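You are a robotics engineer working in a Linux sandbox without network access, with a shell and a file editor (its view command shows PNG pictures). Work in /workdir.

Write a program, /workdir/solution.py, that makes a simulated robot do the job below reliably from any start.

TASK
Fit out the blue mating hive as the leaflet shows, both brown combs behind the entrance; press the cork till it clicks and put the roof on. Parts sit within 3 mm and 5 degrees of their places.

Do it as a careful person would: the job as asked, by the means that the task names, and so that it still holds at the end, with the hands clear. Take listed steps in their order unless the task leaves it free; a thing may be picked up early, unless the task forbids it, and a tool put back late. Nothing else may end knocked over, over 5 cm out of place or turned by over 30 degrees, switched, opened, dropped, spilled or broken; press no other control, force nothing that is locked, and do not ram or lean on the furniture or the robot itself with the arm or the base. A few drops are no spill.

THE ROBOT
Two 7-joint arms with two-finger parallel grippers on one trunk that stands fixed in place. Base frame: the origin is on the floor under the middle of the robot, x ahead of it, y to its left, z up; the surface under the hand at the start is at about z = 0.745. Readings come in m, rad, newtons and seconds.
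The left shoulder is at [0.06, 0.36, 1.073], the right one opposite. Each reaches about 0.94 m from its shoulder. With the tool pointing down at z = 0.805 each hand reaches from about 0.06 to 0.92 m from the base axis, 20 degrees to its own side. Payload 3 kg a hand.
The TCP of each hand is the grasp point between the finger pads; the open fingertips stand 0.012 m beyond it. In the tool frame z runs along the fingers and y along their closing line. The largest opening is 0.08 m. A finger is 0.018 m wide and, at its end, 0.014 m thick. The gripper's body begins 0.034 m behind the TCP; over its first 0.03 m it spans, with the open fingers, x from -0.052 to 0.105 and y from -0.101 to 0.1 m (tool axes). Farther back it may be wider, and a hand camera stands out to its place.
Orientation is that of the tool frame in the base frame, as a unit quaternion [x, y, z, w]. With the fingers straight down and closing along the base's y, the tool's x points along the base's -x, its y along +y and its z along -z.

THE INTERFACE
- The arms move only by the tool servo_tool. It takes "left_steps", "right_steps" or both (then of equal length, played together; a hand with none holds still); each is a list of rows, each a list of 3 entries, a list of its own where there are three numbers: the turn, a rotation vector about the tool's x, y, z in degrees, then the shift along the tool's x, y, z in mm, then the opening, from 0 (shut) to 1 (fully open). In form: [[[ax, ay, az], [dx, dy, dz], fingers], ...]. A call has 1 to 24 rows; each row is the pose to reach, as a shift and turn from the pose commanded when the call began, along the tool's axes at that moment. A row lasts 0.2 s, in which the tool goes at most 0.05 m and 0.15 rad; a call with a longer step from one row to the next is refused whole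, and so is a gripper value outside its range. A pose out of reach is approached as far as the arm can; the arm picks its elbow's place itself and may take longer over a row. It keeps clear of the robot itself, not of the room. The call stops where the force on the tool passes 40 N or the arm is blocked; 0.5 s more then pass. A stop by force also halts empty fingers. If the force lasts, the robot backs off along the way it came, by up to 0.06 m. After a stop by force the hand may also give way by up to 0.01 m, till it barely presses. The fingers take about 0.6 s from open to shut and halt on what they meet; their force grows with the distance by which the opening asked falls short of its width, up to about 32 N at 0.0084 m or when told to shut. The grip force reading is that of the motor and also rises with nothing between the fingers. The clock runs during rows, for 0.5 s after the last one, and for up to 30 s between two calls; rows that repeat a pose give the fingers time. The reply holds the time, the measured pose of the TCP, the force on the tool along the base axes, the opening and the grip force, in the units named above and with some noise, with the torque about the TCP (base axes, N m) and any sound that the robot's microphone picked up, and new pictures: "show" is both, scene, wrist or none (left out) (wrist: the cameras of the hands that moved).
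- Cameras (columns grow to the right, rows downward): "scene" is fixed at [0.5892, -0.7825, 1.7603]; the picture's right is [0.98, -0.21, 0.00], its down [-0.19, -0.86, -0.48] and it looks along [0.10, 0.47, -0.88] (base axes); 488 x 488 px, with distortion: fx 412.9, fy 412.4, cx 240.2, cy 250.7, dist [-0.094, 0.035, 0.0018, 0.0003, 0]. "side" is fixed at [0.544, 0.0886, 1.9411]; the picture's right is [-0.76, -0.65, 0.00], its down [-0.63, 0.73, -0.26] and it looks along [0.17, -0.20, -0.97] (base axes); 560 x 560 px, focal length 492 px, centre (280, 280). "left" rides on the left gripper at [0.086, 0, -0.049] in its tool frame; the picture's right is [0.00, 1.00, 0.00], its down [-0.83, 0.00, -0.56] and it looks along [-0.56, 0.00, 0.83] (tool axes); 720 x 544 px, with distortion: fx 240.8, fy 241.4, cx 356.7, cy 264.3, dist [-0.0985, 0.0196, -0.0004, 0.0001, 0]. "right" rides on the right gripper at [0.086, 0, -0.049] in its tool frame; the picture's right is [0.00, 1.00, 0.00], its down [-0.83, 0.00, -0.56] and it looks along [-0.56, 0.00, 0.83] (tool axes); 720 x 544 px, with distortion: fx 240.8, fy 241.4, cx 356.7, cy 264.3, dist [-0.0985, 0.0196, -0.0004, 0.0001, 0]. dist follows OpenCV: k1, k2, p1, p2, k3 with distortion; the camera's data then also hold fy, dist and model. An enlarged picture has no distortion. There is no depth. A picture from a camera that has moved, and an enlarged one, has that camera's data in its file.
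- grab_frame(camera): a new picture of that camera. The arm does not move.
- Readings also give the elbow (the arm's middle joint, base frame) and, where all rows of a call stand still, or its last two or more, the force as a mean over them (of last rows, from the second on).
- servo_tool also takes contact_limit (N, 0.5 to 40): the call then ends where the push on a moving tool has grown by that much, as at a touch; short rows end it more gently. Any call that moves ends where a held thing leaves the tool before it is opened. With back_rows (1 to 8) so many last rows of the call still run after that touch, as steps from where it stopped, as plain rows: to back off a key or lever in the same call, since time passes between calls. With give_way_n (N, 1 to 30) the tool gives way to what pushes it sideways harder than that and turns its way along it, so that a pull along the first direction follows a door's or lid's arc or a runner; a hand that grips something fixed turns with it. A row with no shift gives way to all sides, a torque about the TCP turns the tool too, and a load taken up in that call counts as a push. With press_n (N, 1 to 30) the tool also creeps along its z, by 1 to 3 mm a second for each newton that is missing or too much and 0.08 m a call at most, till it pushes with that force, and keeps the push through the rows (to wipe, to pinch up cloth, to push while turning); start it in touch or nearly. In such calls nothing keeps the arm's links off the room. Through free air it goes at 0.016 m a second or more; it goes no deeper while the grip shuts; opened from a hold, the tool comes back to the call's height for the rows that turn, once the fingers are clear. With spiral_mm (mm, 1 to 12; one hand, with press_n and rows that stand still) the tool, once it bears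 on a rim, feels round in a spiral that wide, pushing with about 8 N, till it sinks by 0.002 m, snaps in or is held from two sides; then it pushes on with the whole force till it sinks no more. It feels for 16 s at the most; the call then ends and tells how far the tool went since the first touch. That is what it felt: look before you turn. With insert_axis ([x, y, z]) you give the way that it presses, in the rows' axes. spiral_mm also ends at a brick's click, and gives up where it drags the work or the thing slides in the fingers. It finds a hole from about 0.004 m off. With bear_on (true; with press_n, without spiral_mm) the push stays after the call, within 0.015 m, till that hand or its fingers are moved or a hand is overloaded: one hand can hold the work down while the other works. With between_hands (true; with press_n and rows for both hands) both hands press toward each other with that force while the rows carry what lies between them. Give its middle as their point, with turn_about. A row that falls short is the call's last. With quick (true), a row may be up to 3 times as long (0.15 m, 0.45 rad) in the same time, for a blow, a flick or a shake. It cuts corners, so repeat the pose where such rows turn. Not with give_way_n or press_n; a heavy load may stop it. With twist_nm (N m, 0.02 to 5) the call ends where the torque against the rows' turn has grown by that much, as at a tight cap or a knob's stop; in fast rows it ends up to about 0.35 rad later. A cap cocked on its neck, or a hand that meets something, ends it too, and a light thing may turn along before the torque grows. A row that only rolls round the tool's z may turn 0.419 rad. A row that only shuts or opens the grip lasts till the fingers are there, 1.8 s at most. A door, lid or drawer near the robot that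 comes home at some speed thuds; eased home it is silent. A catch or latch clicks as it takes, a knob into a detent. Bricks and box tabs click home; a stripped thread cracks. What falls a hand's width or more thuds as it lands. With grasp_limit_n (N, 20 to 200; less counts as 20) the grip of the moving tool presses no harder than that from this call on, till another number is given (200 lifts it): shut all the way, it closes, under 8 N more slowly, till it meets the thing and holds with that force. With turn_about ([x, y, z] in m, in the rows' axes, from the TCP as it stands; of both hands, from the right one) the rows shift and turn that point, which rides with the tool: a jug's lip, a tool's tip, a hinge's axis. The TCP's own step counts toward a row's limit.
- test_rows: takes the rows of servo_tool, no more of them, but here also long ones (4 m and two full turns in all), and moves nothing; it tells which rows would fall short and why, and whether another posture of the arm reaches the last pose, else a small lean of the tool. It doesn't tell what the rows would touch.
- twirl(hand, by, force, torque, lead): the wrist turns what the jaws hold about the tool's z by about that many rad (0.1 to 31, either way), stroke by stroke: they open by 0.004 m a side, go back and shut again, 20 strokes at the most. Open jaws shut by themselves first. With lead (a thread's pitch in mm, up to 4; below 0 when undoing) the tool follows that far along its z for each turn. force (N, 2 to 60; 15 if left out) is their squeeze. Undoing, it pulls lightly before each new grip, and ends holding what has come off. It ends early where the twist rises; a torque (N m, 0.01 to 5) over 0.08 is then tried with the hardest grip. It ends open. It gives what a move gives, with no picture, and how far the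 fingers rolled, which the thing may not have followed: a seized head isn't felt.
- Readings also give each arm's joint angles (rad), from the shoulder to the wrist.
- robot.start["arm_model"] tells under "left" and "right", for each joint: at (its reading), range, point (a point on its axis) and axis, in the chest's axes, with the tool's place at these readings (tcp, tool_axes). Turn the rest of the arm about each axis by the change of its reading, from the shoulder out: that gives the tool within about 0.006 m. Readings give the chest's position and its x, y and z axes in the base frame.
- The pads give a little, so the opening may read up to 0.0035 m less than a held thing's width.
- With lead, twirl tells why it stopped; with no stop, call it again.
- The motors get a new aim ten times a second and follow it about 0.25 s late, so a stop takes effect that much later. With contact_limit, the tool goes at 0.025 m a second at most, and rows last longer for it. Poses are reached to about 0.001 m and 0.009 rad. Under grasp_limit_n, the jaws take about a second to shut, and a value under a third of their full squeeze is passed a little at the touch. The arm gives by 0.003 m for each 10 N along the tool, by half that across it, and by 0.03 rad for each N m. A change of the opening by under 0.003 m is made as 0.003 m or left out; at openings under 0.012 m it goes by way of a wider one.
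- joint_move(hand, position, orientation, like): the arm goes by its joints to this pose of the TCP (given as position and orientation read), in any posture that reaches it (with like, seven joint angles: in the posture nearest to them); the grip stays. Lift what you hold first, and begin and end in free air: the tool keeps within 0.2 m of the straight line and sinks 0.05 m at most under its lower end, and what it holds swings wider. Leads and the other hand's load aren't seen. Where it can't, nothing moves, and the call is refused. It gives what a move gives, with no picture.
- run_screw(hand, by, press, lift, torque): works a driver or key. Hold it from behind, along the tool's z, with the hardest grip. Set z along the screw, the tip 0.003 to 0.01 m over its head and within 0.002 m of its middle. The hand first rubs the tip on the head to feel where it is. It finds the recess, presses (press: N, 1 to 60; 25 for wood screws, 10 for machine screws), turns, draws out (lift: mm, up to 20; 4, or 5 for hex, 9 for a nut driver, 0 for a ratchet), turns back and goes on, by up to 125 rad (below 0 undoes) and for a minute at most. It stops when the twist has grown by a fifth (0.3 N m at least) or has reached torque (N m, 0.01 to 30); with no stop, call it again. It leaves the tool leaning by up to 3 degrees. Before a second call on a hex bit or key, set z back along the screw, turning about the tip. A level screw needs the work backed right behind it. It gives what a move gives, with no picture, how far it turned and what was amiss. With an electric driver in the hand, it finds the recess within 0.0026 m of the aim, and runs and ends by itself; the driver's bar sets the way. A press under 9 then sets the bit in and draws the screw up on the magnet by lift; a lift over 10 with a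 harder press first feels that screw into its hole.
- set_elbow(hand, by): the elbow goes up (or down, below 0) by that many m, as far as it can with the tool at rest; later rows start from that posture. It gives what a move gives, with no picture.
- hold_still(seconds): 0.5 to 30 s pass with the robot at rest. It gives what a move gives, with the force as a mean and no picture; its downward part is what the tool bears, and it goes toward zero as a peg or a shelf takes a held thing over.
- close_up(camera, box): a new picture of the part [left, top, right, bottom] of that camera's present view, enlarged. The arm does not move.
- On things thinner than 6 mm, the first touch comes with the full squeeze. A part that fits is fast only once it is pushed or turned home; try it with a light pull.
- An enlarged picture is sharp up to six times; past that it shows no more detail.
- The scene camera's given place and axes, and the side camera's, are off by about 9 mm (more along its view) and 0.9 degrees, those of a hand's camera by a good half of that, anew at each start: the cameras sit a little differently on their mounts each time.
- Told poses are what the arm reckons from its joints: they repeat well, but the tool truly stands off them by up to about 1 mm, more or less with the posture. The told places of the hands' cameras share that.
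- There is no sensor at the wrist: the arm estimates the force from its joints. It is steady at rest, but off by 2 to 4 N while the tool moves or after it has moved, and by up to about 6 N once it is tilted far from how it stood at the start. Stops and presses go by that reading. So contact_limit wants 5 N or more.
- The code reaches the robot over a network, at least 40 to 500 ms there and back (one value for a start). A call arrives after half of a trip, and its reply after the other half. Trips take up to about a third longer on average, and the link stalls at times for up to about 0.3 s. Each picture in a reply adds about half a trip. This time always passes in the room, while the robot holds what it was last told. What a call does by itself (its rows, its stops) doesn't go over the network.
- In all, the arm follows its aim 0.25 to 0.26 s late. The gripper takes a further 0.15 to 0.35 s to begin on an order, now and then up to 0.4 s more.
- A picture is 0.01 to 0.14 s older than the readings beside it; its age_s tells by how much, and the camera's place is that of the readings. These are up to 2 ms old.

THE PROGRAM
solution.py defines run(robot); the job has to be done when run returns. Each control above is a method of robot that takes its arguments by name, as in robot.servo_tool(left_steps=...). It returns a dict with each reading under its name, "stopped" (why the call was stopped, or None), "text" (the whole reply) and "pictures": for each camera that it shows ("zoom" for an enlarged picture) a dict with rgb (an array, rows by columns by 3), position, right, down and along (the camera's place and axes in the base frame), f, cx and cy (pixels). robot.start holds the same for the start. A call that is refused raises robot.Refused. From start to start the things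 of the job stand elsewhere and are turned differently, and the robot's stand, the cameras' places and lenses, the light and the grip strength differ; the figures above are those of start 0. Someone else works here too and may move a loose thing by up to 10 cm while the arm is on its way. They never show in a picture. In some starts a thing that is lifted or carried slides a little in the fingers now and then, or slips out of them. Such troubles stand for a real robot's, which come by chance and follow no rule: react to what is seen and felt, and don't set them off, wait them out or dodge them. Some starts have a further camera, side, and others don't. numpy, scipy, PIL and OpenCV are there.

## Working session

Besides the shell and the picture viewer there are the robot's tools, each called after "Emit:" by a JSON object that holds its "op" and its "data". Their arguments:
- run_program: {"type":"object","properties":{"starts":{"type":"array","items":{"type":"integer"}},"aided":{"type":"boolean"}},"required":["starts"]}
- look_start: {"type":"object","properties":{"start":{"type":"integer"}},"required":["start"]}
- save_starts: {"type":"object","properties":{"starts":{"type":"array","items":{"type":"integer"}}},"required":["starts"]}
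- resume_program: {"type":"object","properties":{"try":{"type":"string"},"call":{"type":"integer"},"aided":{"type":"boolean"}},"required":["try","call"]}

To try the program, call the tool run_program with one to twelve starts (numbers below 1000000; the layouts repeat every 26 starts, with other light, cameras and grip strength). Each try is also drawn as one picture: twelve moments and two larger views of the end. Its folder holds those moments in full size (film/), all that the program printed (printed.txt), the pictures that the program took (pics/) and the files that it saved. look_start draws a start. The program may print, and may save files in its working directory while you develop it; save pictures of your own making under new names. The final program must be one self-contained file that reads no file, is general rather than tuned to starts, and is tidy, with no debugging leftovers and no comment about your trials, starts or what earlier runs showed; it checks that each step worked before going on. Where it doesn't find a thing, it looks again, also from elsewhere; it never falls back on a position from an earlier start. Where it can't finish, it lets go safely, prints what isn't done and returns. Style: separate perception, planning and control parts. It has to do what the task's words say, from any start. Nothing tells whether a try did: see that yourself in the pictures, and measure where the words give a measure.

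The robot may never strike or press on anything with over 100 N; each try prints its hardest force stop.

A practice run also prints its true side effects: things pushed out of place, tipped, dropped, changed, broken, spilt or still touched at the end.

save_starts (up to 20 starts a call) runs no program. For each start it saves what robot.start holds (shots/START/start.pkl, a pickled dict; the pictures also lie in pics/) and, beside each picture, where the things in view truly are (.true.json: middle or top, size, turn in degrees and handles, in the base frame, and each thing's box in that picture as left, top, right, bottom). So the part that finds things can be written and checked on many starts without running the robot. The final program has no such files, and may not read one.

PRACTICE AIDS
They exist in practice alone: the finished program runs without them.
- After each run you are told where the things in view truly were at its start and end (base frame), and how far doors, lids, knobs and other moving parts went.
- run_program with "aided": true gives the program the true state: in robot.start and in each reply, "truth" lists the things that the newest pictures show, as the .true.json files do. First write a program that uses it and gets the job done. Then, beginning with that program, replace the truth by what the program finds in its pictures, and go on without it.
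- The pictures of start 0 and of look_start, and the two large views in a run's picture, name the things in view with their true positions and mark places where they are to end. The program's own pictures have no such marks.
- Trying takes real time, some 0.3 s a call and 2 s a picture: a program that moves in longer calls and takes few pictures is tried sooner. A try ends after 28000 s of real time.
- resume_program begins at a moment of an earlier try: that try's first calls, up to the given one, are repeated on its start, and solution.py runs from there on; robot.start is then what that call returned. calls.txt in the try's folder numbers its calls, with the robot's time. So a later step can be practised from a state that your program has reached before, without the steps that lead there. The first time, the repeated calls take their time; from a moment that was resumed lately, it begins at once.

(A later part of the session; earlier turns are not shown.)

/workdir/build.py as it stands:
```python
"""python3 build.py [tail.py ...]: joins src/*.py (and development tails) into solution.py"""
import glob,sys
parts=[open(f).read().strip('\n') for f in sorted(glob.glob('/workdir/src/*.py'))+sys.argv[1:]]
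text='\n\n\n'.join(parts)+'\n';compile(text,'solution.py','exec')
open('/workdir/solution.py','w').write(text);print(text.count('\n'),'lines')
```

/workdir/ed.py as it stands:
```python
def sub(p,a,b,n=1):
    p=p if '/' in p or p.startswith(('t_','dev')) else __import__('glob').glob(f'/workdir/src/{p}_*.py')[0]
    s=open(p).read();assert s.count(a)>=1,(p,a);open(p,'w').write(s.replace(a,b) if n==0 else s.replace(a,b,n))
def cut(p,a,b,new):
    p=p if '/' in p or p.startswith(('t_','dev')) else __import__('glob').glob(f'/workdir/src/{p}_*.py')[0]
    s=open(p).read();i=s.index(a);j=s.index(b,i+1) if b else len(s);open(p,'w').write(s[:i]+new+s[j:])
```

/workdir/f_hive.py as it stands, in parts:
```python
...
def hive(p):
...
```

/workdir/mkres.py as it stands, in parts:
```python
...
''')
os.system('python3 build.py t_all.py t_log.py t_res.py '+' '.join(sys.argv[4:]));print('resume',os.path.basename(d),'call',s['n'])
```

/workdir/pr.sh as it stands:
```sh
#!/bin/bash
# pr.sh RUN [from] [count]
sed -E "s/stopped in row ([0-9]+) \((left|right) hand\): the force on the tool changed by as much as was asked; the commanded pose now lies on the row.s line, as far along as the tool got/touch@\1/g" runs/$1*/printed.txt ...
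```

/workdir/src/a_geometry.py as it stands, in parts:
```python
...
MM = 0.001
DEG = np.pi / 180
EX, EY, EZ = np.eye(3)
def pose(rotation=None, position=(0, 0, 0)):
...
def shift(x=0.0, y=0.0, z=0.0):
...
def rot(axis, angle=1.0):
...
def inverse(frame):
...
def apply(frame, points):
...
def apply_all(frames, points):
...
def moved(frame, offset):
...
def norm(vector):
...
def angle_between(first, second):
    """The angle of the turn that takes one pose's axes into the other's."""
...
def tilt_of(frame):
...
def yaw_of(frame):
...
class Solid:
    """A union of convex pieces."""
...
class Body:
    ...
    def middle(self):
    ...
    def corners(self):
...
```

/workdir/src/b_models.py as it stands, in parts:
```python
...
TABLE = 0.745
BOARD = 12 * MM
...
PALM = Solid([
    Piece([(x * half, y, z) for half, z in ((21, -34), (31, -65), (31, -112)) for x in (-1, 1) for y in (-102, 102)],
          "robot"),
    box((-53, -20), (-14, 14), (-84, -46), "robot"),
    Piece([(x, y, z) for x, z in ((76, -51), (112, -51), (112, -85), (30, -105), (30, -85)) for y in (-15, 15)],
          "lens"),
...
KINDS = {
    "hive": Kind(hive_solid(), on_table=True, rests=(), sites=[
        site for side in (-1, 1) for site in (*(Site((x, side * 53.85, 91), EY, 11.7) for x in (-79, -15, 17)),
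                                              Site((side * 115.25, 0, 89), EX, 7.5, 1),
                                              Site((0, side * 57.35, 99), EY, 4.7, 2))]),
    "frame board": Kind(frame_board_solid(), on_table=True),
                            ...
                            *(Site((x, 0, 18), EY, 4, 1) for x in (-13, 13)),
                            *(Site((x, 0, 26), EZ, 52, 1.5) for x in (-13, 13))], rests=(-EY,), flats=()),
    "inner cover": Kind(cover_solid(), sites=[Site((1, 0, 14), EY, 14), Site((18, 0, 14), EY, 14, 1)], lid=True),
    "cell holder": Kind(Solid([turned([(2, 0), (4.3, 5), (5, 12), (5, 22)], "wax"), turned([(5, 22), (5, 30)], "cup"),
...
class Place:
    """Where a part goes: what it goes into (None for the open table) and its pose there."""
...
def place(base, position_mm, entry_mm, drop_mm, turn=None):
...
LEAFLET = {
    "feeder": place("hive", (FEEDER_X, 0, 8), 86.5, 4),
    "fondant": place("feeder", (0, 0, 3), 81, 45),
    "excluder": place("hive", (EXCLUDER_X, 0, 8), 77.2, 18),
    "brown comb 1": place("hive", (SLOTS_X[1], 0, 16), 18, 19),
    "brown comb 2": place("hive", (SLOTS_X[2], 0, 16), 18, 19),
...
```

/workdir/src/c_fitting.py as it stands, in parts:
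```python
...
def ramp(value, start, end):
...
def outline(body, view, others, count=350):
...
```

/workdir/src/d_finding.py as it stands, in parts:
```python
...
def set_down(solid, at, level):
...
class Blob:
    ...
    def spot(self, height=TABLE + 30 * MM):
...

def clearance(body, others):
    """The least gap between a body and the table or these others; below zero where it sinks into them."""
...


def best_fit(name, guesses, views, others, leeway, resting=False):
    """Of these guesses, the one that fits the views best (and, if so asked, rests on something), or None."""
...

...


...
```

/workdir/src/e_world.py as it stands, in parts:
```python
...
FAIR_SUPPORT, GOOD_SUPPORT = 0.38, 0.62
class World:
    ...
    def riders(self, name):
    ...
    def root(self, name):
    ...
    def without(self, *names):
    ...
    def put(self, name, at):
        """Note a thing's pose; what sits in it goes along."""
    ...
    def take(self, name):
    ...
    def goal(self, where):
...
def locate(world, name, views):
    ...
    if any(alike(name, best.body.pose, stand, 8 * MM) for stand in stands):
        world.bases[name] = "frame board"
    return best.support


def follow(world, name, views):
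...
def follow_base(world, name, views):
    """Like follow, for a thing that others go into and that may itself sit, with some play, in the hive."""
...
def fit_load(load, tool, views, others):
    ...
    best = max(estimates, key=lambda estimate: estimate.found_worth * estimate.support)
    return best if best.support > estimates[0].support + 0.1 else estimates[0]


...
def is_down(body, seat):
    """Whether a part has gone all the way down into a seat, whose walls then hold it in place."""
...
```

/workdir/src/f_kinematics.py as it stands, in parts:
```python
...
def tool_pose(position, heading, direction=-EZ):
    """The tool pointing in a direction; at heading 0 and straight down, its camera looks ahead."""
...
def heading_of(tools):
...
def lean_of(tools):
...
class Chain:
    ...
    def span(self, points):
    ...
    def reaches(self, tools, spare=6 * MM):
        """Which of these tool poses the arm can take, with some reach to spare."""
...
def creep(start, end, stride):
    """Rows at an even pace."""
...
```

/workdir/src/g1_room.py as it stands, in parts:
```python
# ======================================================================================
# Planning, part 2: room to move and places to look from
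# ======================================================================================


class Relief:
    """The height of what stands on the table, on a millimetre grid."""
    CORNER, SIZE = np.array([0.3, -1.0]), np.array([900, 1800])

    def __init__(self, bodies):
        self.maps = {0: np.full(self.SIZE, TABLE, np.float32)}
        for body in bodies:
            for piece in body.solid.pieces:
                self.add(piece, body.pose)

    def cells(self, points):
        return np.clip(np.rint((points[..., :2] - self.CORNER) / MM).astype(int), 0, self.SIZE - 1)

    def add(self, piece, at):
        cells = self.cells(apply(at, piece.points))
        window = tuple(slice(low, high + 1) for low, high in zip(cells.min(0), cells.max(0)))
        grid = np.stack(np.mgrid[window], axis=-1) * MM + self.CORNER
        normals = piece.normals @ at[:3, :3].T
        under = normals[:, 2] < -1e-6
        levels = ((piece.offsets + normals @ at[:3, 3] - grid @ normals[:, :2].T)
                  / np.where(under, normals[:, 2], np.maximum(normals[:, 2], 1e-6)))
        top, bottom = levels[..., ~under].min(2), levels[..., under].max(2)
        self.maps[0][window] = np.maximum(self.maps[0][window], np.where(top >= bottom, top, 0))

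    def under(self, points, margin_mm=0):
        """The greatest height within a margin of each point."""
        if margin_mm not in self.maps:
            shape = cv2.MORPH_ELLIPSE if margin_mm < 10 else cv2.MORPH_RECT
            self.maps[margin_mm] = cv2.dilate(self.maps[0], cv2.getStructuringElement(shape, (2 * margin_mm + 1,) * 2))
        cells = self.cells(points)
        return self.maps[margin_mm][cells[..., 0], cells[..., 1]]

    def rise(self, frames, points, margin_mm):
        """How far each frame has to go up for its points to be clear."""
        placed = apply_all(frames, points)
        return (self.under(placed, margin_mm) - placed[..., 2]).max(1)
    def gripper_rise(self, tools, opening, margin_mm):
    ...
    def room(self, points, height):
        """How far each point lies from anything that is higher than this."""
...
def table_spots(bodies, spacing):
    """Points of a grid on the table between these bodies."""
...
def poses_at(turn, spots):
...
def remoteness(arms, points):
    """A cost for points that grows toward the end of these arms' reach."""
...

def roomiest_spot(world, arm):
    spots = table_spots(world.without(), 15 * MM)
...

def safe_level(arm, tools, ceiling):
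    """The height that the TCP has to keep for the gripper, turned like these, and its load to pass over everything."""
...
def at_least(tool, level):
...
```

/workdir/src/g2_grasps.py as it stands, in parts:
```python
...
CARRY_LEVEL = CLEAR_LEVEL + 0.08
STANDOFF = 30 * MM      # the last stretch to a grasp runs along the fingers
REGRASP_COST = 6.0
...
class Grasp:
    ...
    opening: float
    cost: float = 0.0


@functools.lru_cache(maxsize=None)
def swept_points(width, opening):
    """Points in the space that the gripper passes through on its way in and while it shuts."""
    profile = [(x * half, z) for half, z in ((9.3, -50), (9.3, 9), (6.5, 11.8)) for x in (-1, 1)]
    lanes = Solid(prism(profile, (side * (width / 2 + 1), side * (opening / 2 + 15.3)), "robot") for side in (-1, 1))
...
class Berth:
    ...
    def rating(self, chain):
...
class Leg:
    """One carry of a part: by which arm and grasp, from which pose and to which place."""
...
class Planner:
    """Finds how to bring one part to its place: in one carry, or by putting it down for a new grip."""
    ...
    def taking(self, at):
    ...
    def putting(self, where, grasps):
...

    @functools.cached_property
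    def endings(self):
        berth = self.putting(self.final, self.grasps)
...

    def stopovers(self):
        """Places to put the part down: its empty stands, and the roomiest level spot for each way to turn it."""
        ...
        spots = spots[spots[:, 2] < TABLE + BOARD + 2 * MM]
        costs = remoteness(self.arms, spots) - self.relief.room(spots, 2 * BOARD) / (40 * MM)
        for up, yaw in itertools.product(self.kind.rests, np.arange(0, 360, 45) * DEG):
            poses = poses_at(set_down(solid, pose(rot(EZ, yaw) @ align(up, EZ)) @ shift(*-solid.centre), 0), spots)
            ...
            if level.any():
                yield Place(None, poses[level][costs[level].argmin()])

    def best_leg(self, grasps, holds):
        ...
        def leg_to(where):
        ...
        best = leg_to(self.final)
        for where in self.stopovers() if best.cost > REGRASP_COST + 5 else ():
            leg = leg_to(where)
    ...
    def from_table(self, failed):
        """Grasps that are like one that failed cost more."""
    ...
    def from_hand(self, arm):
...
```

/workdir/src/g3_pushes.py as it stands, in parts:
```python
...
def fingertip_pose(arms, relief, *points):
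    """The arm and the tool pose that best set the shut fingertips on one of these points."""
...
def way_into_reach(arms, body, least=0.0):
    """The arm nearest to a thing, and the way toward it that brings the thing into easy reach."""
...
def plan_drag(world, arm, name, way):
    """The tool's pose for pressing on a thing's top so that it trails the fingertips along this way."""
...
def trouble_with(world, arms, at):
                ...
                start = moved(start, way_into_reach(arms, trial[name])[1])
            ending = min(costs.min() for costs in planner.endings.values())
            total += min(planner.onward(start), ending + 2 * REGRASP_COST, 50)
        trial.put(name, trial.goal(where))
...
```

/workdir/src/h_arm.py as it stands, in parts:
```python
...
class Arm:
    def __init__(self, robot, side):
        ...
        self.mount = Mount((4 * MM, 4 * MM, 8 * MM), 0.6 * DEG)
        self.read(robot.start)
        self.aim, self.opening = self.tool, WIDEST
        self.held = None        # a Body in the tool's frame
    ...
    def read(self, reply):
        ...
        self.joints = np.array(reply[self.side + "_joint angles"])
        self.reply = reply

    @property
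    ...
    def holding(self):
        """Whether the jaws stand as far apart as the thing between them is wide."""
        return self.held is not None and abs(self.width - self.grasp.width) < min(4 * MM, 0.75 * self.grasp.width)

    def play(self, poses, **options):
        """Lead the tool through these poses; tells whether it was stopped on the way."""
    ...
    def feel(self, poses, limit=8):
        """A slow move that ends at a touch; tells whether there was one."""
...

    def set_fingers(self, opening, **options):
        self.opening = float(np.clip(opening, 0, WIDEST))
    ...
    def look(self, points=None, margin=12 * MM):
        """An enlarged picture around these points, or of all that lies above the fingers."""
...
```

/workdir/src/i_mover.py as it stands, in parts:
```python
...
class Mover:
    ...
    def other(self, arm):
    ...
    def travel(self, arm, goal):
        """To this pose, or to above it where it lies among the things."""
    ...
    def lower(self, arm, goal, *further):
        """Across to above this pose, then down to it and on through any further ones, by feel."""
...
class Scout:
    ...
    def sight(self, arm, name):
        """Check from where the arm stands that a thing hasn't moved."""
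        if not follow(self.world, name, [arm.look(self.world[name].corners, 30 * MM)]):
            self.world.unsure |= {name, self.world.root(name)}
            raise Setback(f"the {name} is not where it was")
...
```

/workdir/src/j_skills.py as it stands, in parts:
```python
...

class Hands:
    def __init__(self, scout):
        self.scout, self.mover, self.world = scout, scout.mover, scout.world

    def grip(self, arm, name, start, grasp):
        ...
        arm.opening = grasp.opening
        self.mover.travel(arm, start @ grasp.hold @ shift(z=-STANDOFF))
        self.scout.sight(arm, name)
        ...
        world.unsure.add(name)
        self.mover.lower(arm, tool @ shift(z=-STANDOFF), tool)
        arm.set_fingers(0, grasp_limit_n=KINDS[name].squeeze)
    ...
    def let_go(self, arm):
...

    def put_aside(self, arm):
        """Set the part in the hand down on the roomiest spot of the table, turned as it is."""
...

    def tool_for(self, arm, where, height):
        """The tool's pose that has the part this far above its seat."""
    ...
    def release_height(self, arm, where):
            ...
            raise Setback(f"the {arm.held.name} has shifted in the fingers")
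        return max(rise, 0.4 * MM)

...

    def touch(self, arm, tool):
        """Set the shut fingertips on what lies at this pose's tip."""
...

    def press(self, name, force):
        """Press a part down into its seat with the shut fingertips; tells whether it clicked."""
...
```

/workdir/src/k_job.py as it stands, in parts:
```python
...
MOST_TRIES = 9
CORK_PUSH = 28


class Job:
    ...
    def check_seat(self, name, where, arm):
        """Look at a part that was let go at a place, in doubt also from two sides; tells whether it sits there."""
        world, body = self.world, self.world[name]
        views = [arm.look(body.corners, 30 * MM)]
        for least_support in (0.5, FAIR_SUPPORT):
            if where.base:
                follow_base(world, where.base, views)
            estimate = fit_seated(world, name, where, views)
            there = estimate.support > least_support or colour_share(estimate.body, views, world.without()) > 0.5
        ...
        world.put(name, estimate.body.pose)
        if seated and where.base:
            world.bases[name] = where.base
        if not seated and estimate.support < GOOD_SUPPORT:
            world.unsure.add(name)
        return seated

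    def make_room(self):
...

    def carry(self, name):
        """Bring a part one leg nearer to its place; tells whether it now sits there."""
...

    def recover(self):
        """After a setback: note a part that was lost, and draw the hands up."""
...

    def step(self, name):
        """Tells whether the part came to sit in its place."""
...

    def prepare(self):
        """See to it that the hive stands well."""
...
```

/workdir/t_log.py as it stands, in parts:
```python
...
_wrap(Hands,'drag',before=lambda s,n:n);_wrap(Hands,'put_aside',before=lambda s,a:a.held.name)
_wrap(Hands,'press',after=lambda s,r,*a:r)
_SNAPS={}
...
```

```bash
cd /workdir; ./pr.sh 013 1 140 175; ls runs/013_start12 | tr '\n' ' '
```

```text
[17 55s] calibrate -> right True [ 1.8 -3.6 -5.1] [ 0.43 -0.4  -0.67] true[-1.3 -0.1 -0.2] tilt 0/0
[24 78s] calibrate -> left True [ -2.1   4.7 -10.1] [-0.06  0.21 -0.11] true[-0.6 -0.3 -0.2] tilt 0/0
[24 84s] locate frame board 0.54  [ 768. -446.  790.] yaw -88  true[-0.5 -0.2  0.1] tilt 0/0
[24 90s] locate feeder 0.68  [ 701. -548.  799.] yaw 92  true[-0.4 -0.3  0.4] tilt 0/0
[24 99s] locate fondant 0.84  [ 697. -468.  792.] yaw 92  true[-0.5 -0.2  1.7] tilt 0/0
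[24 99s] locate gate 0.70 frame board [ 649. -367.  782.] yaw -88  true[-0.1 -0.1  0.2] tilt 4/4
[24 99s] locate cell holder 0.86 frame board [ 721. -392.  786.] yaw -88  true[-0.6 -0.5  1.7] tilt 1/0
[24 99s] locate cork 0.66 frame board [ 720. -337.  794.] yaw -88  true[-0.  -0.1 -0.2] tilt 1/0
[24 101s] locate excluder 0.56 frame board [ 829. -330.  798.] yaw -88  true[-0.6 -1.6 -1.3] tilt 0/0
[24 106s] locate yellow frame 1 0.54 frame board [ 835. -510.  806.] yaw -87  true[-1.6 -0.2  1.6] tilt 1/0
[24 111s] locate yellow frame 2 0.51 frame board [ 834. -467.  805.] yaw -88  true[-0.8 -0.3  1.3] tilt 1/0
[24 117s] locate yellow frame 3 0.50 frame board [ 833. -425.  805.] yaw -88  true[-0.3 -1.1  1.3] tilt 2/0
[24 118s] locate brown comb 1 0.73 frame board [ 837. -553.  804.] yaw -88  true[-0.6 -0.1  0.5] tilt 1/0
[24 118s] locate brown comb 2 0.65 frame board [ 830. -381.  805.] yaw -88  true[-2.3 -0.3  1.5] tilt 1/0
[24 121s] locate roof 0.76  [925. 226. 788.] yaw 100  true[0.3 0.2 0.2] tilt 0/0
[24 126s] locate inner cover 0.78  [709. 182. 766.] yaw 79  true[-0.3 -0.4 -1. ] tilt 7/7
[24 130s] locate roof board 0.77  [848. 238. 751.] yaw 102  true[-1.1 -0.4 -0.1] tilt 0/0
[24 150s] from_table -> r c=0.0 w=12 tcp=[-79, -54, 92] lean=0 hd=89 to None lean=0 hd=89
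[24 178s] slide r c=0.0 w=12 tcp=[-79, -54, 92] lean=0 hd=89 to None lean=0 hd=89 [ 0.68 -0.12] -91
[27 213s] follow hive True 0.80/1812 [-0.3 -0.7 -0.1] [-0.1  0.3  0.1]  true[-1.1 -0.3 -0.2] tilt 0/0
[29 219s] grip -> width 11.9 F [2.3 0.1 1.2]
[32 233s] step =========== inner cover
[33 238s] unwind right [-2.57  0.91  2.2   2.52 -0.71  1.34  0.06]
[34 242s] unwind -> [-0.81 -0.52  0.25  2.56  0.14  1.09 -0.66]
[38 255s] locate hive 0.79  [ 662. -120.  795.] yaw -91  true[-1.5 -0.7 -0.3] tilt 1/0
[38 255s] from_table -> l c=3.1 w=14 tcp=[1, 0, 19] lean=7 hd=79 to hive lean=1 hd=-91
[40 264s] follow inner cover True 0.93/502 [-0.4 -0.1  0.2] [-0.3  0.3  0. ]  true[-0.3 -0.8 -0.9] tilt 7/7
[43 272s] grip -> width 13.6 F [-0.2 -1.4  0.9]
[48 298s] follow hive True 0.84/1071 [-0.   1.1  0.4] [ 0.2 -0.  -0. ]  true[-0.6 -0.6  0.1] tilt 0/0
[51 308s] load inner cover 0.83/407 [ 1.1 -0.2 -0.7] [-0.2 -0.5 -0.1]  true[ 0.   0.6 -0. ] tilt 1/0
[53 314s] insert -> True above seat [-0.8  0.6 -0.3] [-0.1  0.   0.2] F [ 0.9 -0.6 -1.6]
[56 319s] follow hive True 0.78/234 [ 0.  -0.   0.5] [-0.1  0.2  0. ]  true[-0.5 -0.8  0.6] tilt 0/0
[56 320s] SEAT inner cover 0.67/408 off 0.4mm 1.0deg [ 0.1  0.4 -0. ] [-0.   0.   0.3]  true[-0.5 -0.3  1. ] tilt 1/0
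[56 320s] step =========== cell holder
[56 322s] from_table -> r c=0.3 w=13 tcp=[0, 0, 46] lean=1 hd=15 to inner cover lean=1 hd=75
[58 329s] follow cell holder True 0.77/579 [-0.1  0.5  1.9] [3.8 0.5 0.2]  true[-1.6 -0.7  3.6] tilt 4/0
[60 337s] grip -> width 13.0 F [-0.5 -0.5  0.6]
[65 357s] follow hive True 0.82/282 [ 0.8 -1.  -0.1] [-0.1  0.1  0.1]  true[-1.5 -1.7  0.5] tilt 0/0
[67 363s] pin 0.60 [-2.2  0.6  0.7] [ 0.1   0.15 -0.04]
[67 363s] load cell holder 0.71/744 [1.9 0.3 2.9] [0.  4.9 0. ]  true[-0.9 -1.   0.8] tilt 5/4
[69 369s] insert -> True above seat [0.2 0.1 0.5] [-0.2 -0.   0.5] F [ 1.2 -0.3 -1. ]
[72 373s] follow hive True 0.68/204 [-0.6  0.6 -0.4] [ 0.1  0.  -0.1]  true[-1.  -1.1  0.1] tilt 0/0
[72 374s] SEAT cell holder 0.83/334 off 0.3mm 3.9deg [-0.1  1.3  0.3] [ 3.5 -0.1  0.5]  true[-0.9 -0.3  1.5] tilt 4/0
[72 374s] step =========== cork
[72 375s] from_table -> r c=0.8 w=30 tcp=[0, 0, 27] lean=1 hd=120 to inner cover lean=1 hd=60
[74 378s] follow cork True 0.90/577 [ 0.5 -0.4  0.7] [-0.9  0.3  0.4]  true[-0.2 -0.7  0.5] tilt 1/0
[76 383s] grip -> width 28.6 F [0.2 0.8 0.3]
[80 393s] follow hive True 0.77/392 [-0.2 -0.6  0.8] [0.5 0.2 0.2]  true[-2.  -1.1  0.8] tilt 1/0
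[81 395s] pin 0.61 [-3.3  0.8  0.2] [0.07 0.23 0.36]
[81 395s] load cork 0.86/651 [-0.1  0.3  0.2] [ 0.   0.6 -0.1]  true[-1.  -0.8  0. ] tilt 1/1
[83 403s] insert -> True above seat [0.1 0.4 0.1] [ 0.1 -0.1  0.2] F [ 1.4 -0.7  0.9]
[86 410s] follow hive True 0.73/425 [-0.4  0.   0.5] [-0.3  0.  -0. ]  true[-1.7 -0.7  1.3] tilt 0/0
[86 410s] SEAT cork 0.86/468 off 1.2mm 1.7deg [-0.7  0.9  0. ] [-0. -0.  0.]  true[-0.7 -0.8  0.2] tilt 1/0
[89 418s]    reply touch@8 touch@8 F [ 1.4 -0.8  0.4] z 872.8
[90 423s]    reply None heard: snap F [-8.3 -4.8 29.2] z 871.6
cork: the right arm did not get there: out of reach
[94 438s] from_table -> r c=0.7 w=30 tcp=[0, 0, 27] lean=1 hd=60 to inner cover lean=1 hd=60
[96 441s] follow cork True 0.91/393 [ 0.3 -0.9 -0.3] [-0.3  0.   0.7]  true[-1.8 -1.7  0.8] tilt 1/0
[98 447s] grip -> width 28.6 F [ 0.8 -0.6  0.8]
[102 464s] follow hive True 0.57/334 [ 0.9 -0.6 -1. ] [-0.2 -0.5 -0.3]  true[-2.2 -1.1  0.4] tilt 0/0
[103 469s] pin 0.63 [-1.   0.4 -0.1] [ 0.1   0.03 -0.19]
[103 470s] load cork 0.60/660 [-1.2  0.2  1.4] [-0.   0.5 -0. ]  true[-0.6 -0.2 -0.1] tilt 1/0
[105 484s]    reply touch@12 touch@12 F [-0.5 -0.1 -0.8] z 868.1
[106 487s] insert -> False above seat [-0.8  0.3 16.1] [ 0.2  0.2 -0.4] F [ 0.5 -0.4 -1.5]
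[108 493s] follow hive True 0.51/368 [ 0.8 -2.5  1.3] [0.  0.2 0.7]  true[-4.6 -2.2  1.6] tilt 0/0
[109 498s] pin 0.48 [-3.1  1.2  1.5] [ 0.16  0.05 -0.38]
[109 498s] load cork 0.64/612 [ 0.9  0.1 -0.5] [ 0.2 -0.2  0. ]  true[-1.6 -0.9  0.5] tilt 1/1
[111 508s]    reply touch@13 touch@13 F [ 0.6 -0.6  0.1] z 867.9
[112 512s] insert -> False above seat [ 0.2  0.8 16.7] [ 0.1  0.1 -0. ] F [ 0.4  0.  -0.7]
[114 518s] follow hive True 0.56/359 [ 0.3 -0.1 -0. ] [-0.  -0.1 -1.1]  true[-4.8 -2.2  1.6] tilt 0/0
[115 522s] pin 0.61 [-0.9  1.1 -1. ] [ 0.06 -0.31 -0.02]
[115 524s] load cork 0.60/558 [ 0.8  0.  -0.4] [-0.   0.3  0.1]  true[-1.7 -1.7  0.3] tilt 2/0
[117 538s]    reply touch@13 touch@13 F [ 1.8 -0.3 -0.5] z 867.9
[118 542s] insert -> False above seat [-0.1 -1.3 17.1] [-0.1  0.1  0.1] F [ 1.9  0.4 -2.2]
[120 548s] follow hive True 0.44/385 [ 0.3 -1.2 -0.4] [ 0.1  0.  -0.6]  true[-6.1 -2.4  1.2] tilt 0/0
[121 553s] pin 0.62 [ 2.3  1.3 -1.3] [ 0.13 -0.82  0.19]
[121 553s] load cork 0.65/521 [-0.4 -0.1  0.3] [0.1 0.2 0.1]  true[-1.5 -1.6  0.5] tilt 2/1
[123 565s]    reply touch@13 touch@13 F [ 1.1 -0.2  0.6] z 867.9
[124 569s] insert -> False above seat [ 0.   0.7 17.7] [-0.2  0.1  0.1] F [ 0.5 -1.  -0.6]
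[126 575s] follow hive True 0.41/381 [ 0.4 -1.7 -0.9] [-0.   0.1 -0.2]  true[-7.7 -2.8  0.2] tilt 0/0
[127 580s] pin 0.22 [ 0.1 -0.3 -0.8] [-0.12 -0.27  0.19]
[127 580s] load cork 0.56/434 [ 0.3  0.  -0.1] [-0.   0.4 -0.2]  true[-1.5 -1.4  0.4] tilt 2/1
[129 593s]    reply touch@14 touch@14 F [0.2 0.6 0.7] z 868.0
[130 597s] insert -> False above seat [-1.2  0.1 17.2] [-0.  -0.1 -0.1] F [ 0.7 -1.  -1.7]
[132 604s] follow hive True 0.38/383 [ 0.7 -1.1 -0.2] [ 0.   0.  -0.3]  true[-8.8 -3.3  0. ] tilt 0/0
[133 609s] pin 0.20 [ 0.7 -0.1  0.3] [-0.21 -0.1   0.31]
[133 610s] load cork 0.47/348 [ 0.2  0.  -0.1] [-0.   0.3  0.1]  true[-1.4 -2.1  0.3] tilt 2/0
[135 624s]    reply touch@13 touch@13 F [ 0.8 -0.8  1.3] z 867.8
[136 628s] insert -> False above seat [ 1.3 -0.5 17. ] [-0.1  0.3  0.1] F [-0.3 -0.3 -1.4]
cork: the cork did not go in
[137 631s] from_hand -> r c=0.4 w=30 tcp=[0, 0, 28] lean=4 hd=59 to inner cover lean=3 hd=60
[140 641s] follow hive True 0.40/383 [ 1.2 -2.6  0.5] [ 0.  -0.   1.1]  true[-11.5  -4.6   0.5] tilt 0/0
[141 645s] pin 0.18 [-0.5  0.6  1.3] [-0.11 -0.13  0.07]
[141 646s] load cork 0.51/339 [-0.6 -0.   0.2] [ 0.2 -0.2 -0.1]  true[-1.4 -0.5  0.1] tilt 3/1
[143 658s]    reply touch@14 touch@14 F [ 1.1 -0.6  1. ] z 868.0
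[144 661s] insert -> False above seat [-0.1  0.3 16.5] [0.  0.1 0.4] F [ 0.1 -1.2 -1.1]
[146 668s] follow hive False 0.38/376 [ 2. -3. -0.] [-0.  -0.   1.1]  true[-14.5  -6.8   0.5] tilt 0/0
cork: the hive is not where it was
[151 702s] locate hive 0.69  [ 662. -120.  795.] yaw -91  true[-1.7 -0.7 -0. ] tilt 0/0
[151 702s] from_hand -> r c=0.4 w=30 tcp=[0, 1, 28] lean=4 hd=66 to inner cover lean=3 hd=60
[154 720s] follow hive True 0.62/356 [ 0.8 -1.5  1.1] [0.1 0.2 0. ]  true[-3.4 -1.7  1. ] tilt 0/0
[155 722s] pin 0.60 [-2.4  0.6 -0.2] [ 0.07  0.02 -0.01]
[155 724s] load cork 0.46/306 [0.6 0.  0.1] [-0.   1.3  0. ]  true[-1.9 -1.5  0.5] tilt 3/1
cork: the right arm did not get there: out of reach
[157 733s] from_hand -> r c=0.4 w=30 tcp=[0, 1, 28] lean=5 hd=60 to inner cover lean=4 hd=60
[160 743s] follow hive True 0.54/387 [ 0.7 -1.6 -0.1] [-0.1  0.  -0.7]  true[-5.  -2.2  1. ] tilt 0/0
[161 747s] pin 0.62 [ 1.1  1.2 -0.9] [ 0.13 -0.56  0.1 ]
[161 748s] load cork 0.56/228 [-1.5 -0.1  0.2] [ 0.  -1.5  0. ]  true[-0.6 -0.2 -0.2] tilt 3/0
cork: the right arm did not get there: out of reach
[163 757s] put_aside cork
[164 764s]    reply None right hand out of reach, approached as far as the arm can: row 6 (row 6: the arm is stretched; short by 0.038 m and 0.0 rad) F [ 1.4  0.3 -0.1] z 907.
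Stopped: the right arm did not get there: out of reach
[165 769s] put_aside cork
[166 771s]    reply None right hand out of reach, approached as far as the arm can: row 2 (row 2: the arm is stretched; short by 0.014 m and 0.0 rad) F [ 0.5  0.2 -1.1] z 907.
the right arm did not get there: out of reach
Not done: cork, roof
[166 771s] end
calls.txt film film.png log.pkl o027_fhive.jpg o036_lhive.jpg o038_lhive.jpg o040_finnercover.jpg o048_fhive.jpg o051_hinnercover.jpg o056_fhive.jpg o056_sinnercover.jpg o058_fcellholder.jpg o065_fhive.jpg o065_hcellholder.jpg o067_hcellholder.jpg o072_fhive.jpg o072_scellholder.jpg o074_fcork.jpg o080_fhive.jpg o080_hcork.jpg o081_hcork.jpg o086_fhive.jpg o086_scork.jpg o096_fcork.jpg o102_fhive.jpg o102_hcork.jpg o103_hcork.jpg o108_fhive.jpg o108_hcork.jpg o109_hcork.jpg o114_fhive.jpg o114_hcork.jpg o115_hcork.jpg o120_fhive.jpg o120_hcork.jpg o121_hcork.jpg o126_fhive.jpg o126_hcork.jpg o132_fhive.jpg o132_hcork.jpg o140_fhive.jpg o140_hcork.jpg o146_fhive.jpg o149_lhive.jpg o151_lhive.jpg o154_fhive.jpg o154_hcork.jpg o155_hcork.jpg o160_fhive.jpg o160_hcork.jpg o161_hcork.jpg pics printed.txt snaps.pkl solution.py 
```

View /workdir/runs/013_start12/film.png

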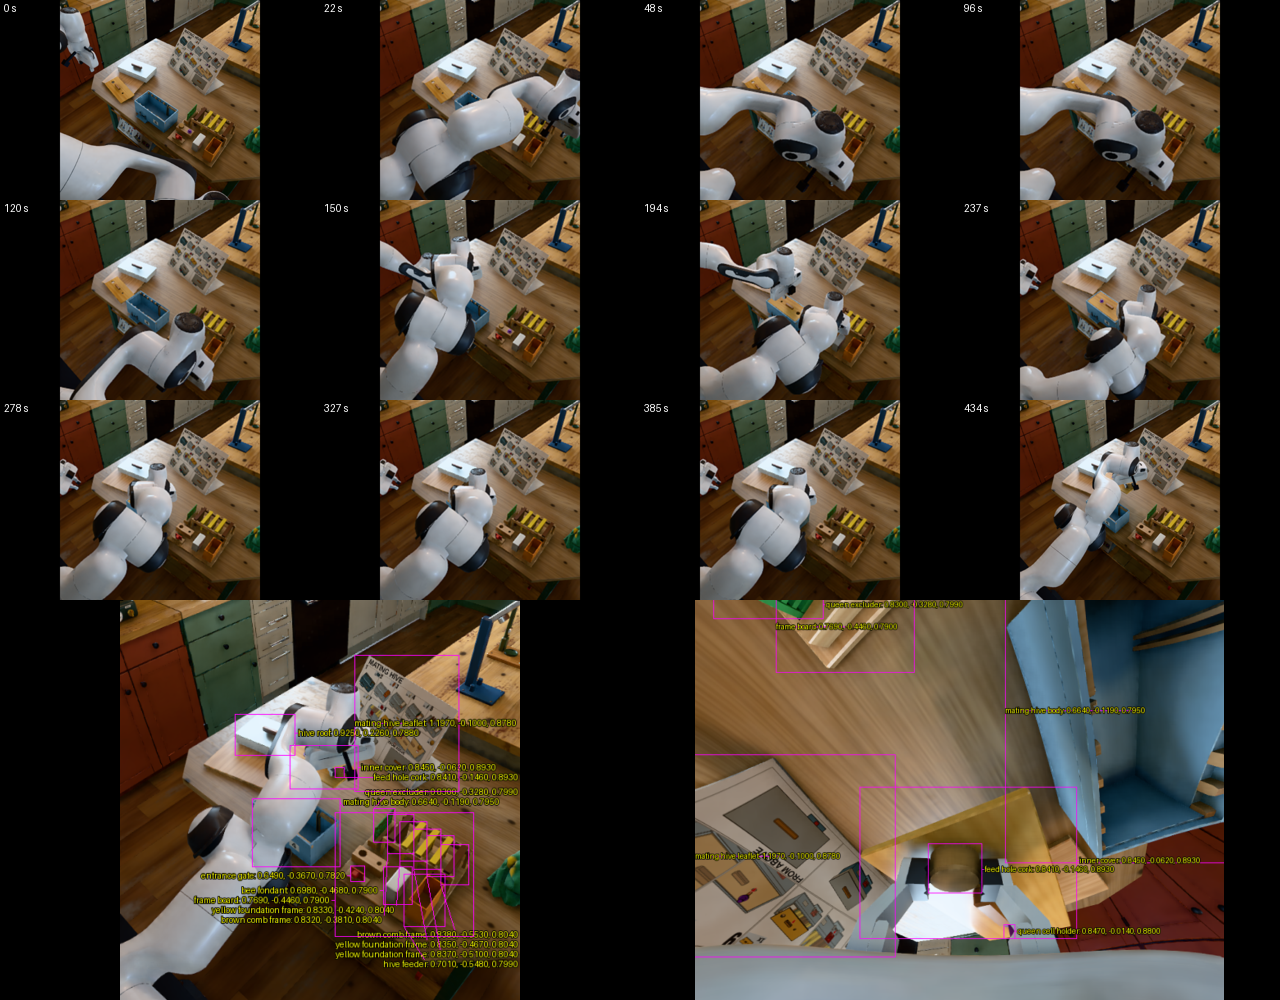

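```bash
cd /workdir; ./pr.sh 012 | awk '/=== fondant/,/=== excluder/'; cat > /tmp/e3.py <<'EOF'
import sys; sys.path.insert(0,'/workdir')
from ed import *
sub('b','rests=(-EY,), flats=()),','''
                 rests=(-EY, rot(EX, -65 * DEG) @ EZ), flats=()),''')
sub('b','''for x in (-13, 13))], 
''','''for x in (-13, 13))],
''')
cut('d','def clearance(','def best_fit(','''def least_gap(points, bodies):
    """How near these points come to the table or the bodies; below zero where they sink in."""
    gaps = [body.solid.gaps(apply(inverse(body.pose), points), 30 * MM).min() for body in bodies]
    return min([points[..., 2].min() - TABLE, *gaps])


def clearance(body, others):
    return least_gap(apply(body.pose, body.solid.skin(body.solid.radius / 8)),
                     [other for other in others if other.name != body.name])


''')
# planner
sub('g2','''    cost: float = 0.0


@functools.lru_cache(maxsize=None)
def swept''','''    cost: float = 0.0
    standoff: float = STANDOFF
    slack: float = 4 * MM   # how far the width of the shut jaws may be off


@functools.lru_cache(maxsize=None)
def swept''')
cut('g2','    @functools.cached_property\n    def endings','    def stopovers','''    def costs(self, berth):
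        """The cost of each grasp (columns) for each arm (rows)."""
        return np.array([berth.rating(arm.chain).cost for arm in self.arms])

    @functools.cached_property
    def endings(self):
        return self.costs(self.putting(self.final, self.grasps))

    def onward(self, at):
        """The cost of bringing the part from this pose to its place in one carry."""
        return (self.costs(self.taking(at)) + self.endings).min()

    @functools.cached_property
    def routes(self):
        """Each stopover, with the cost of going on from there to the part's place, directly or by way of another."""
        stops = list(self.stopovers())
        takings = [self.costs(self.taking(self.world.goal(where))) + REGRASP_COST for where in stops]
        direct = [(taking + self.endings).min() for taking in takings]
        endings = np.min([self.endings, *(self.costs(self.putting(where, self.grasps)) + cost
                                          for where, cost in zip(stops, direct) if np.isfinite(cost))], axis=0)
        return [(where, (taking + endings).min()) for where, taking in zip(stops, takings)]

''')
sub('g2','''        costs = remoteness(self.arms, spots) - self.relief.room(spots, 2 * BOARD) / (40 * MM)
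''','''        costs = spot_costs(self.relief, self.arms, spots)
''')
sub('g2','yield Place(None, poses[level][costs[level].argmin()])','yield Place(None, poses[level][costs[level].argmin()], drop=9 * MM)')
cut('g2','''        for where in self.stopovers() if best.cost''','''        return best if''','''        for where, onward in self.routes if best.cost > REGRASP_COST + 5 else ():
            if onward < best.cost:
                leg = leg_to(where)
                best = min(best, replace(leg, cost=leg.cost + onward), key=lambda leg: leg.cost)
''')
sub('g3','''            ending = min(costs.min() for costs in planner.endings.values())
            total += min(planner.onward(start), ending + 2 * REGRASP_COST, 50)''','''            total += min(planner.onward(start), planner.endings.min() + 2 * REGRASP_COST, 50)''')
cut('g1','def roomiest_spot','def safe_level','''def spot_costs(relief, arms, spots):
    """How bad these spots are to set a part down on and to take it up from."""
    return (2 * remoteness(arms, spots) + 3 * ramp(relief.room(spots, 2 * BOARD), 0.14, 0)
            + ramp(relief.room(spots, 2 * MM), 0.06, 0))


def plan_setting_down(world, arm):
    """The tool's pose that sets the part in the hand on a roomy spot of the table, tilted as it is."""
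    relief, load, spots = Relief(world.without()), arm.load, table_spots(world.without(), 15 * MM)
    costs = spot_costs(relief, [arm], spots) + 9 * (relief.room(spots, 2 * MM) < load.solid.radius + 10 * MM)
    spots, costs = spots[np.argsort(costs)[:20]], np.sort(costs)[:20]
    lying = set_down(load.solid, moved(load.pose, -load.middle), 1.5 * MM) @ inverse(arm.held.pose)
    tools = np.vstack([poses_at(pose(rot(EZ, turn * DEG)) @ lying, spots) for turn in range(0, 360, 30)])
    rise = np.maximum(relief.gripper_rise(tools, arm.grasp.opening, 1), 0)
    tools[:, 2, 3] += rise
    costs = np.tile(costs, 12) + arm.chain.strain(tools) + rise / (2 * MM)
    return tools[np.where(arm.chain.reaches(tools), costs, np.inf).argmin()]


''')
open('/workdir/src/g4_tight.py','w').write('''# ======================================================================================
# Planning, part 5: drawing a part out of a tight spot by a rough grasp
# ======================================================================================

DRAW = 60 * MM      # this far the part is drawn back along the fingers before it is lifted


def rough_grasps(body, turn):
    """Grasps with the tool turned like this, by which the jaws would shut on two opposite spots of a thing."""
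    solid, colour = body.solid, KINDS[body.name].colour
    into = inverse(turn) @ body.pose
    skin = apply(into, solid.skin(solid.radius / 20))
    handle = Solid(piece for piece in solid.pieces if colour in (None, piece.material))
    tips = np.vstack([apply(into, handle.skin(solid.radius / 4))[:, ::2] + (0, depth * MM) for depth in (0, 5)])
    aside, behind = np.abs(skin[:, 0] - tips[:, :1]), tips[:, 1:] - skin[:, 2]
    lane = (aside < 9.5 * MM) & (behind > -1 * MM)
    pad = (aside < 6.5 * MM) & (behind > 3 * MM) & (behind < 18 * MM)
    for k in np.flatnonzero(pad.any(1)):
        low, high = skin[lane[k], 1].min(), skin[lane[k], 1].max()
        spots = [skin[pad[k] & (np.abs(skin[:, 1] - end) < 1.2 * MM)] for end in (low, high)]
        if len(spots[0]) and len(spots[1]) and 2 * MM < high - low < 60 * MM:
            skew = norm((spots[0].mean(0) - spots[1].mean(0))[::2]) / (high - low)
            if skew < 0.5:
                hold = inverse(into) @ shift(tips[k, 0], (low + high) / 2, tips[k, 1] - 11.8 * MM)
                cost = 4 * skew + 2 * ramp(tips[k, 1] - max(spot[:, 2].min() for spot in spots), 9 * MM, 3 * MM)
                yield Grasp(hold, high - low, high - low + 7 * MM, cost, DRAW, 1.0)


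def room_to_draw(body, grasp, others, relief):
    """The least gap that the gripper has on its way in, and the thing in it on its way out."""
    tools = np.array([body.pose @ grasp.hold @ shift(z=-back) for back in np.linspace(0, DRAW, 5)])
    load = apply(inverse(grasp.hold), body.solid.skin(body.solid.radius / 8))
    fingers = swept_points(round(grasp.width / MM), round(grasp.opening / MM))
    gap = least_gap(apply(tools[0], fingers), others)
    if gap < 0 or relief.gripper_rise(tools[-1:], grasp.opening, 1) > 0 or relief.rise(tools[-1:], load, 3) > 0:
        return -np.inf
    return min(gap, least_gap(apply_all(tools, PALM.skin(7 * MM)), others) - 2 * MM,
               least_gap(apply_all(tools[1:], load), others) + 1 * MM)


def plan_drawing_out(world, arms, name, failed):
    """The best rough grasp of a thing, as a leg with no place to go to; or None."""
    body, others = world[name], world.without(name, *world.riders(name))
    relief, legs = Relief(others), []
    others = [other for other in others if norm(other.middle - body.middle) < other.solid.radius + 0.25]
    arm = min(arms, key=lambda arm: arm.chain.span(body.middle))
    rack = yaw_of(world["frame board"].pose) if "frame board" in world.bodies else 0
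    for heading, lean in itertools.product(np.arange(0, 360, 15) * DEG, np.array([0, 12, -12, 25, -25, 38, -38]) * DEG):
        turn = tool_pose(body.middle, rack + heading) @ pose(rot(EY, lean))
        strain = arm.chain.strain(turn[None])[0] + 2 * sum(
            angle_between(turn, body.pose @ other.hold) < 20 * DEG for other in failed)
        legs += [Leg(grasp.cost + strain, arm, grasp, body.pose, None)
                 for grasp in (rough_grasps(body, turn) if np.isfinite(strain) else ())]
    best = None
    for leg in sorted(legs, key=lambda leg: leg.cost):
        if best and leg.cost > best.cost:
            break
        gap, tool = room_to_draw(body, leg.grasp, others, relief), body.pose @ leg.grasp.hold
        leg.cost += 2 * ramp(gap, 3 * MM, 0)
        if gap > 0.7 * MM and (not best or leg.cost < best.cost):
            high = at_least(tool @ shift(z=-DRAW), CARRY_LEVEL)
            best = leg if arm.chain.reaches(np.array([tool, high])).all() else best
    return best
''')
# arm
sub('h','min(4 * MM, 0.75 * self.grasp.width)','min(\n            self.grasp.slack, 0.75 * self.grasp.width)')
sub('h','''        self.read(robot.start)
''','''        self.clicked = False    # since this was last cleared
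        self.read(robot.start)
''')
sub('h','''        self.reply = reply
''','''        self.clicked |= "snap" in reply["text"] or "click" in reply["text"]
        self.reply = reply
''')
sub('h','''    def set_fingers(''','''    def bear_down(self, poses, force):
        """Lead the tool through these poses while it presses downward."""
        self.play(poses, press_n=force, insert_axis=(-EZ @ self.aim[:3, :3]).tolist())
        self.aim = self.tool

    def ease_off(self):
        """Come up from pressing, and take the pose that the tool then springs back to as its aim."""
        rows = creep(self.aim, moved(self.aim, EZ * 30 * MM), 6 * MM)
        self.play(rows + rows[-1:] * 3)
        self.aim = self.tool

    def set_fingers(''')
sub('i','''        if not follow(self.world, name, [arm.look(self.world[name].corners, 30 * MM)]):
''','''        view = arm.look(self.world[name].corners, 30 * MM)
        hidden = outline(self.world[name], view, self.world.without(name)).worth.sum() < 40
        if not hidden and not follow(self.world, name, [view]):
''')
sub('j','grasp.hold @ shift(z=-STANDOFF))','grasp.hold @ shift(z=-grasp.standoff))')
sub('j','tool @ shift(z=-STANDOFF), tool)','tool @ shift(z=-grasp.standoff), tool)')
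cut('j','    def put_aside(','    def tool_for(','''    def draw_out(self, name, leg):
        """Take a part out of a tight spot and set it down in the open."""
        arm = leg.arm
        self.grip(arm, name, leg.start, leg.grasp)
        self.world.take(name)
        arm.feel(creep(arm.aim, arm.aim @ shift(z=-leg.grasp.standoff), 4 * MM), 12)
        self.put_aside(arm)

    def put_aside(self, arm):
        """Set the part in the hand down on a roomy spot of the table."""
        tool = plan_setting_down(self.world, arm)
        self.mover.travel(arm, tool)
        arm.feel(creep(arm.aim, tool, 4 * MM))
        self.world.put(arm.held.name, arm.load.pose)
        self.world.unsure.add(arm.held.name)
        self.let_go(arm)

''')
sub('j','return max(rise, 0.4 * MM)','return rise + 1 * MM if rise > 1 * MM else max(rise, 0.4 * MM)')
cut('j','    def press(',None,'''    def press(self, name):
        """Press a part down into its seat with the shut fingertips."""
        body = self.world[name]
        top = np.r_[body.middle[:2], body.corners[:, 2].max()]
        arm, tool = fingertip_pose(self.mover.arms, Relief(self.world.without()), top)
        if self.touch(arm, tool, name):
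            for force in PUSHES:
                if not arm.clicked:
                    arm.bear_down([arm.aim] * 6, force)
            if not arm.clicked:
                arm.feel(creep(arm.aim, moved(arm.aim, -EZ * 6 * MM), 0.4 * MM), 8)
            arm.ease_off()
        self.mover.rise(arm)

    def drag(self, name):
        """Draw a thing that is out of reach nearer, with the shut fingertips pressed on its top."""
        arm, way = way_into_reach(self.mover.arms, self.world[name], 25 * MM)
        touched = self.touch(arm, plan_drag(self.world, arm, name, way), name)
        self.world.unsure.add(name)
        if touched:
            for share in (0, 0.5, 0.5):
                rows = creep(arm.aim, moved(arm.aim, share * way), 3 * MM)
                arm.bear_down(rows + rows[-1:] * 2, 8)
            self.world.put(name, moved(self.world[name].pose, way))
            arm.ease_off()
        self.mover.rise(arm)
''')
cut('j','    def touch(','    def press(','''    def touch(self, arm, tool, name):
        """Set the shut fingertips on a thing, as at this pose; tells whether they met it."""
        arm.opening, hold = 0, inverse(self.world[name].pose) @ tool
        self.mover.travel(arm, tool)
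        self.scout.sight(arm, self.world.root(name))
        tool = pose(tool[:3, :3], (self.world[name].pose @ hold)[:3, 3])
        self.mover.lower(arm, moved(tool, EZ * 6 * MM))
        return arm.feel(creep(arm.aim, moved(tool, -EZ * 5 * MM), 1.2 * MM), 6)

''')
sub('j','\n\n\nclass Hands','\nPUSHES = (20, 30)   # N\n\n\nclass Hands')
sub('k','CORK_PUSH = 28\n','')
cut('k','    def carry(','    def recover(','''    def unblock(self, name, planner):
        """Move a part that no grasp can take to its place, or else the hive."""
        arms, body = self.mover.arms, self.world[name]
        if way_into_reach(arms, body)[1].any():
            return self.hands.drag(name)
        loose = name not in self.world.bases and not KINDS[name].lid and np.isfinite(planner.endings.min())
        leg = plan_drawing_out(self.world, arms, name, self.failed) if loose else None
        if leg:
            self.failed.append(leg.grasp)
            self.hands.draw_out(name, leg)
        elif not self.make_room():
            self.hands.drag(name)

    def carry(self, name):
        """Bring a part one leg nearer to its place."""
        planner, arm = Planner(self.world, self.mover.arms, name, LEAFLET[name]), self.loaded_arm
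        leg = planner.from_hand(arm) if arm else planner.from_table(self.failed)
        if leg is None:
            return self.hands.put_aside(arm) if arm else self.unblock(name, planner)
        if not arm:
            self.failed.append(leg.grasp)
            self.hands.pick(name, leg)
        self.hands.deliver(leg)
        self.failed.clear()
        if leg.where.base:
            self.check_seat(name, leg.where, leg.arm)
        else:
            self.world.unsure.add(name)

''')
cut('k','    def step(','    def prepare(','''    def is_seated(self, name):
        return self.world.bases.get(name) == LEAFLET[name].base and name not in self.world.unsure

    def is_done(self, name):
        return self.is_seated(name) and (name != "cork" or any(arm.clicked for arm in self.mover.arms))

    def step(self, name):
        """Tells whether the part came to sit in its place."""
        if name in self.world.bodies and name not in self.world.bases and tilt_of(self.world[name].pose) > 15 * DEG:
            self.world.unsure.add(name)
        for arm in self.mover.arms:
            arm.clicked = False
        for _ in range(MOST_TRIES):
            try:
                self.refresh(name)
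                if not self.is_seated(name):
                    self.carry(name)
                if self.is_seated(name) and not self.is_done(name):
                    self.hands.press(name)
            except Setback as setback:
                print(f"{name}: {setback}")
                self.recover()
            if self.is_done(name):
                return True
        return False

''')
cut('k','        """Look at a part that was let go','        world, body','''        """Look at a part that was let go at a place, in doubt also from two sides, and note whether it sits there."""
''')
sub('k','''            if where.base:
                follow_base(world, where.base, views)
''','''            follow_base(world, where.base, views)
''')
sub('k','''        if seated and where.base:
            world.bases[name] = where.base
        if not seated and estimate.support < GOOD_SUPPORT:
            world.unsure.add(name)
        return seated
''','''        if seated:
            world.bases[name] = where.base
        elif estimate.support < GOOD_SUPPORT:
            world.unsure.add(name)
''')
sub('e','''        world.bases[name] = "frame board"
    return''','''        world.bases[name] = "frame board"
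    if name in LEAFLET and LEAFLET[name].base in world.bodies and is_down(world[name], world.goal(LEAFLET[name])):
        world.bases[name] = LEAFLET[name].base
    return''')
sub('t_log.py',"_wrap(Hands,'press',after=lambda s,r,*a:r)","_wrap(Hands,'press',after=lambda s,r,*a:[a.clicked for a in s.mover.arms]);_wrap(Hands,'draw_out',before=lambda s,n,l:f'c={l.cost:.1f} w={l.grasp.width/MM:.0f} lean={lean_of(l.start@l.grasp.hold)/DEG:.0f} hd={heading_of(l.start@l.grasp.hold)/DEG:.0f}')")
EOF
python3 /tmp/e3.py; python3 mkres.py 013 cork
```

```text
[41 235s] step =========== fondant
[41 235s] from_table -> r c=6.3 w=36 tcp=[0, 0, 63] lean=2 hd=1 to feeder lean=0 hd=-2
[43 240s] follow fondant True 0.91/265 [1.4 1.7 0. ] [ 3.5 -0.7  0.5]  true[-1.8 -0.7  1.1] tilt 2/0
[45 249s] grip -> width 33.7 F [ 0.5  0.1 -0.2]
[49 265s] follow hive True 0.81/1046 [-0.   0.1  0.1] [-0.1  0.1  0.1]  true[-1.4 -0.3  0.2] tilt 0/0
[50 268s] pin 0.76 [-0.2  0.7  0.2] [ 0.02  0.22 -0.3 ]
[50 268s] load fondant 0.68/410 [1.  0.6 1.1] [-0.   1.8  0.4]  true[-1.7  0.4  0.3] tilt 2/2
[52 278s] insert -> True above seat [ 0.4 -0.5 37.2] [-0.1  0.  -0.4] F [ 1.7 -0.5 -2.6]
[55 285s] follow hive True 0.78/1330 [ 0.1  0.4 -0.2] [ 0.1 -0.  -0.1]  true[-1.1 -0.3 -0.1] tilt 0/0
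[55 286s] SEAT fondant 0.06/159 off 1.4mm 0.5deg [-1.3 -0.3  0. ] [ 0.  -0.   0.5]  true[ 5.1  1.4 -1.2] tilt 0/0
[55 286s] share fondant 0.80
[55 286s] step =========== excluder
2614 lines
resume 013_start12 call 72
```

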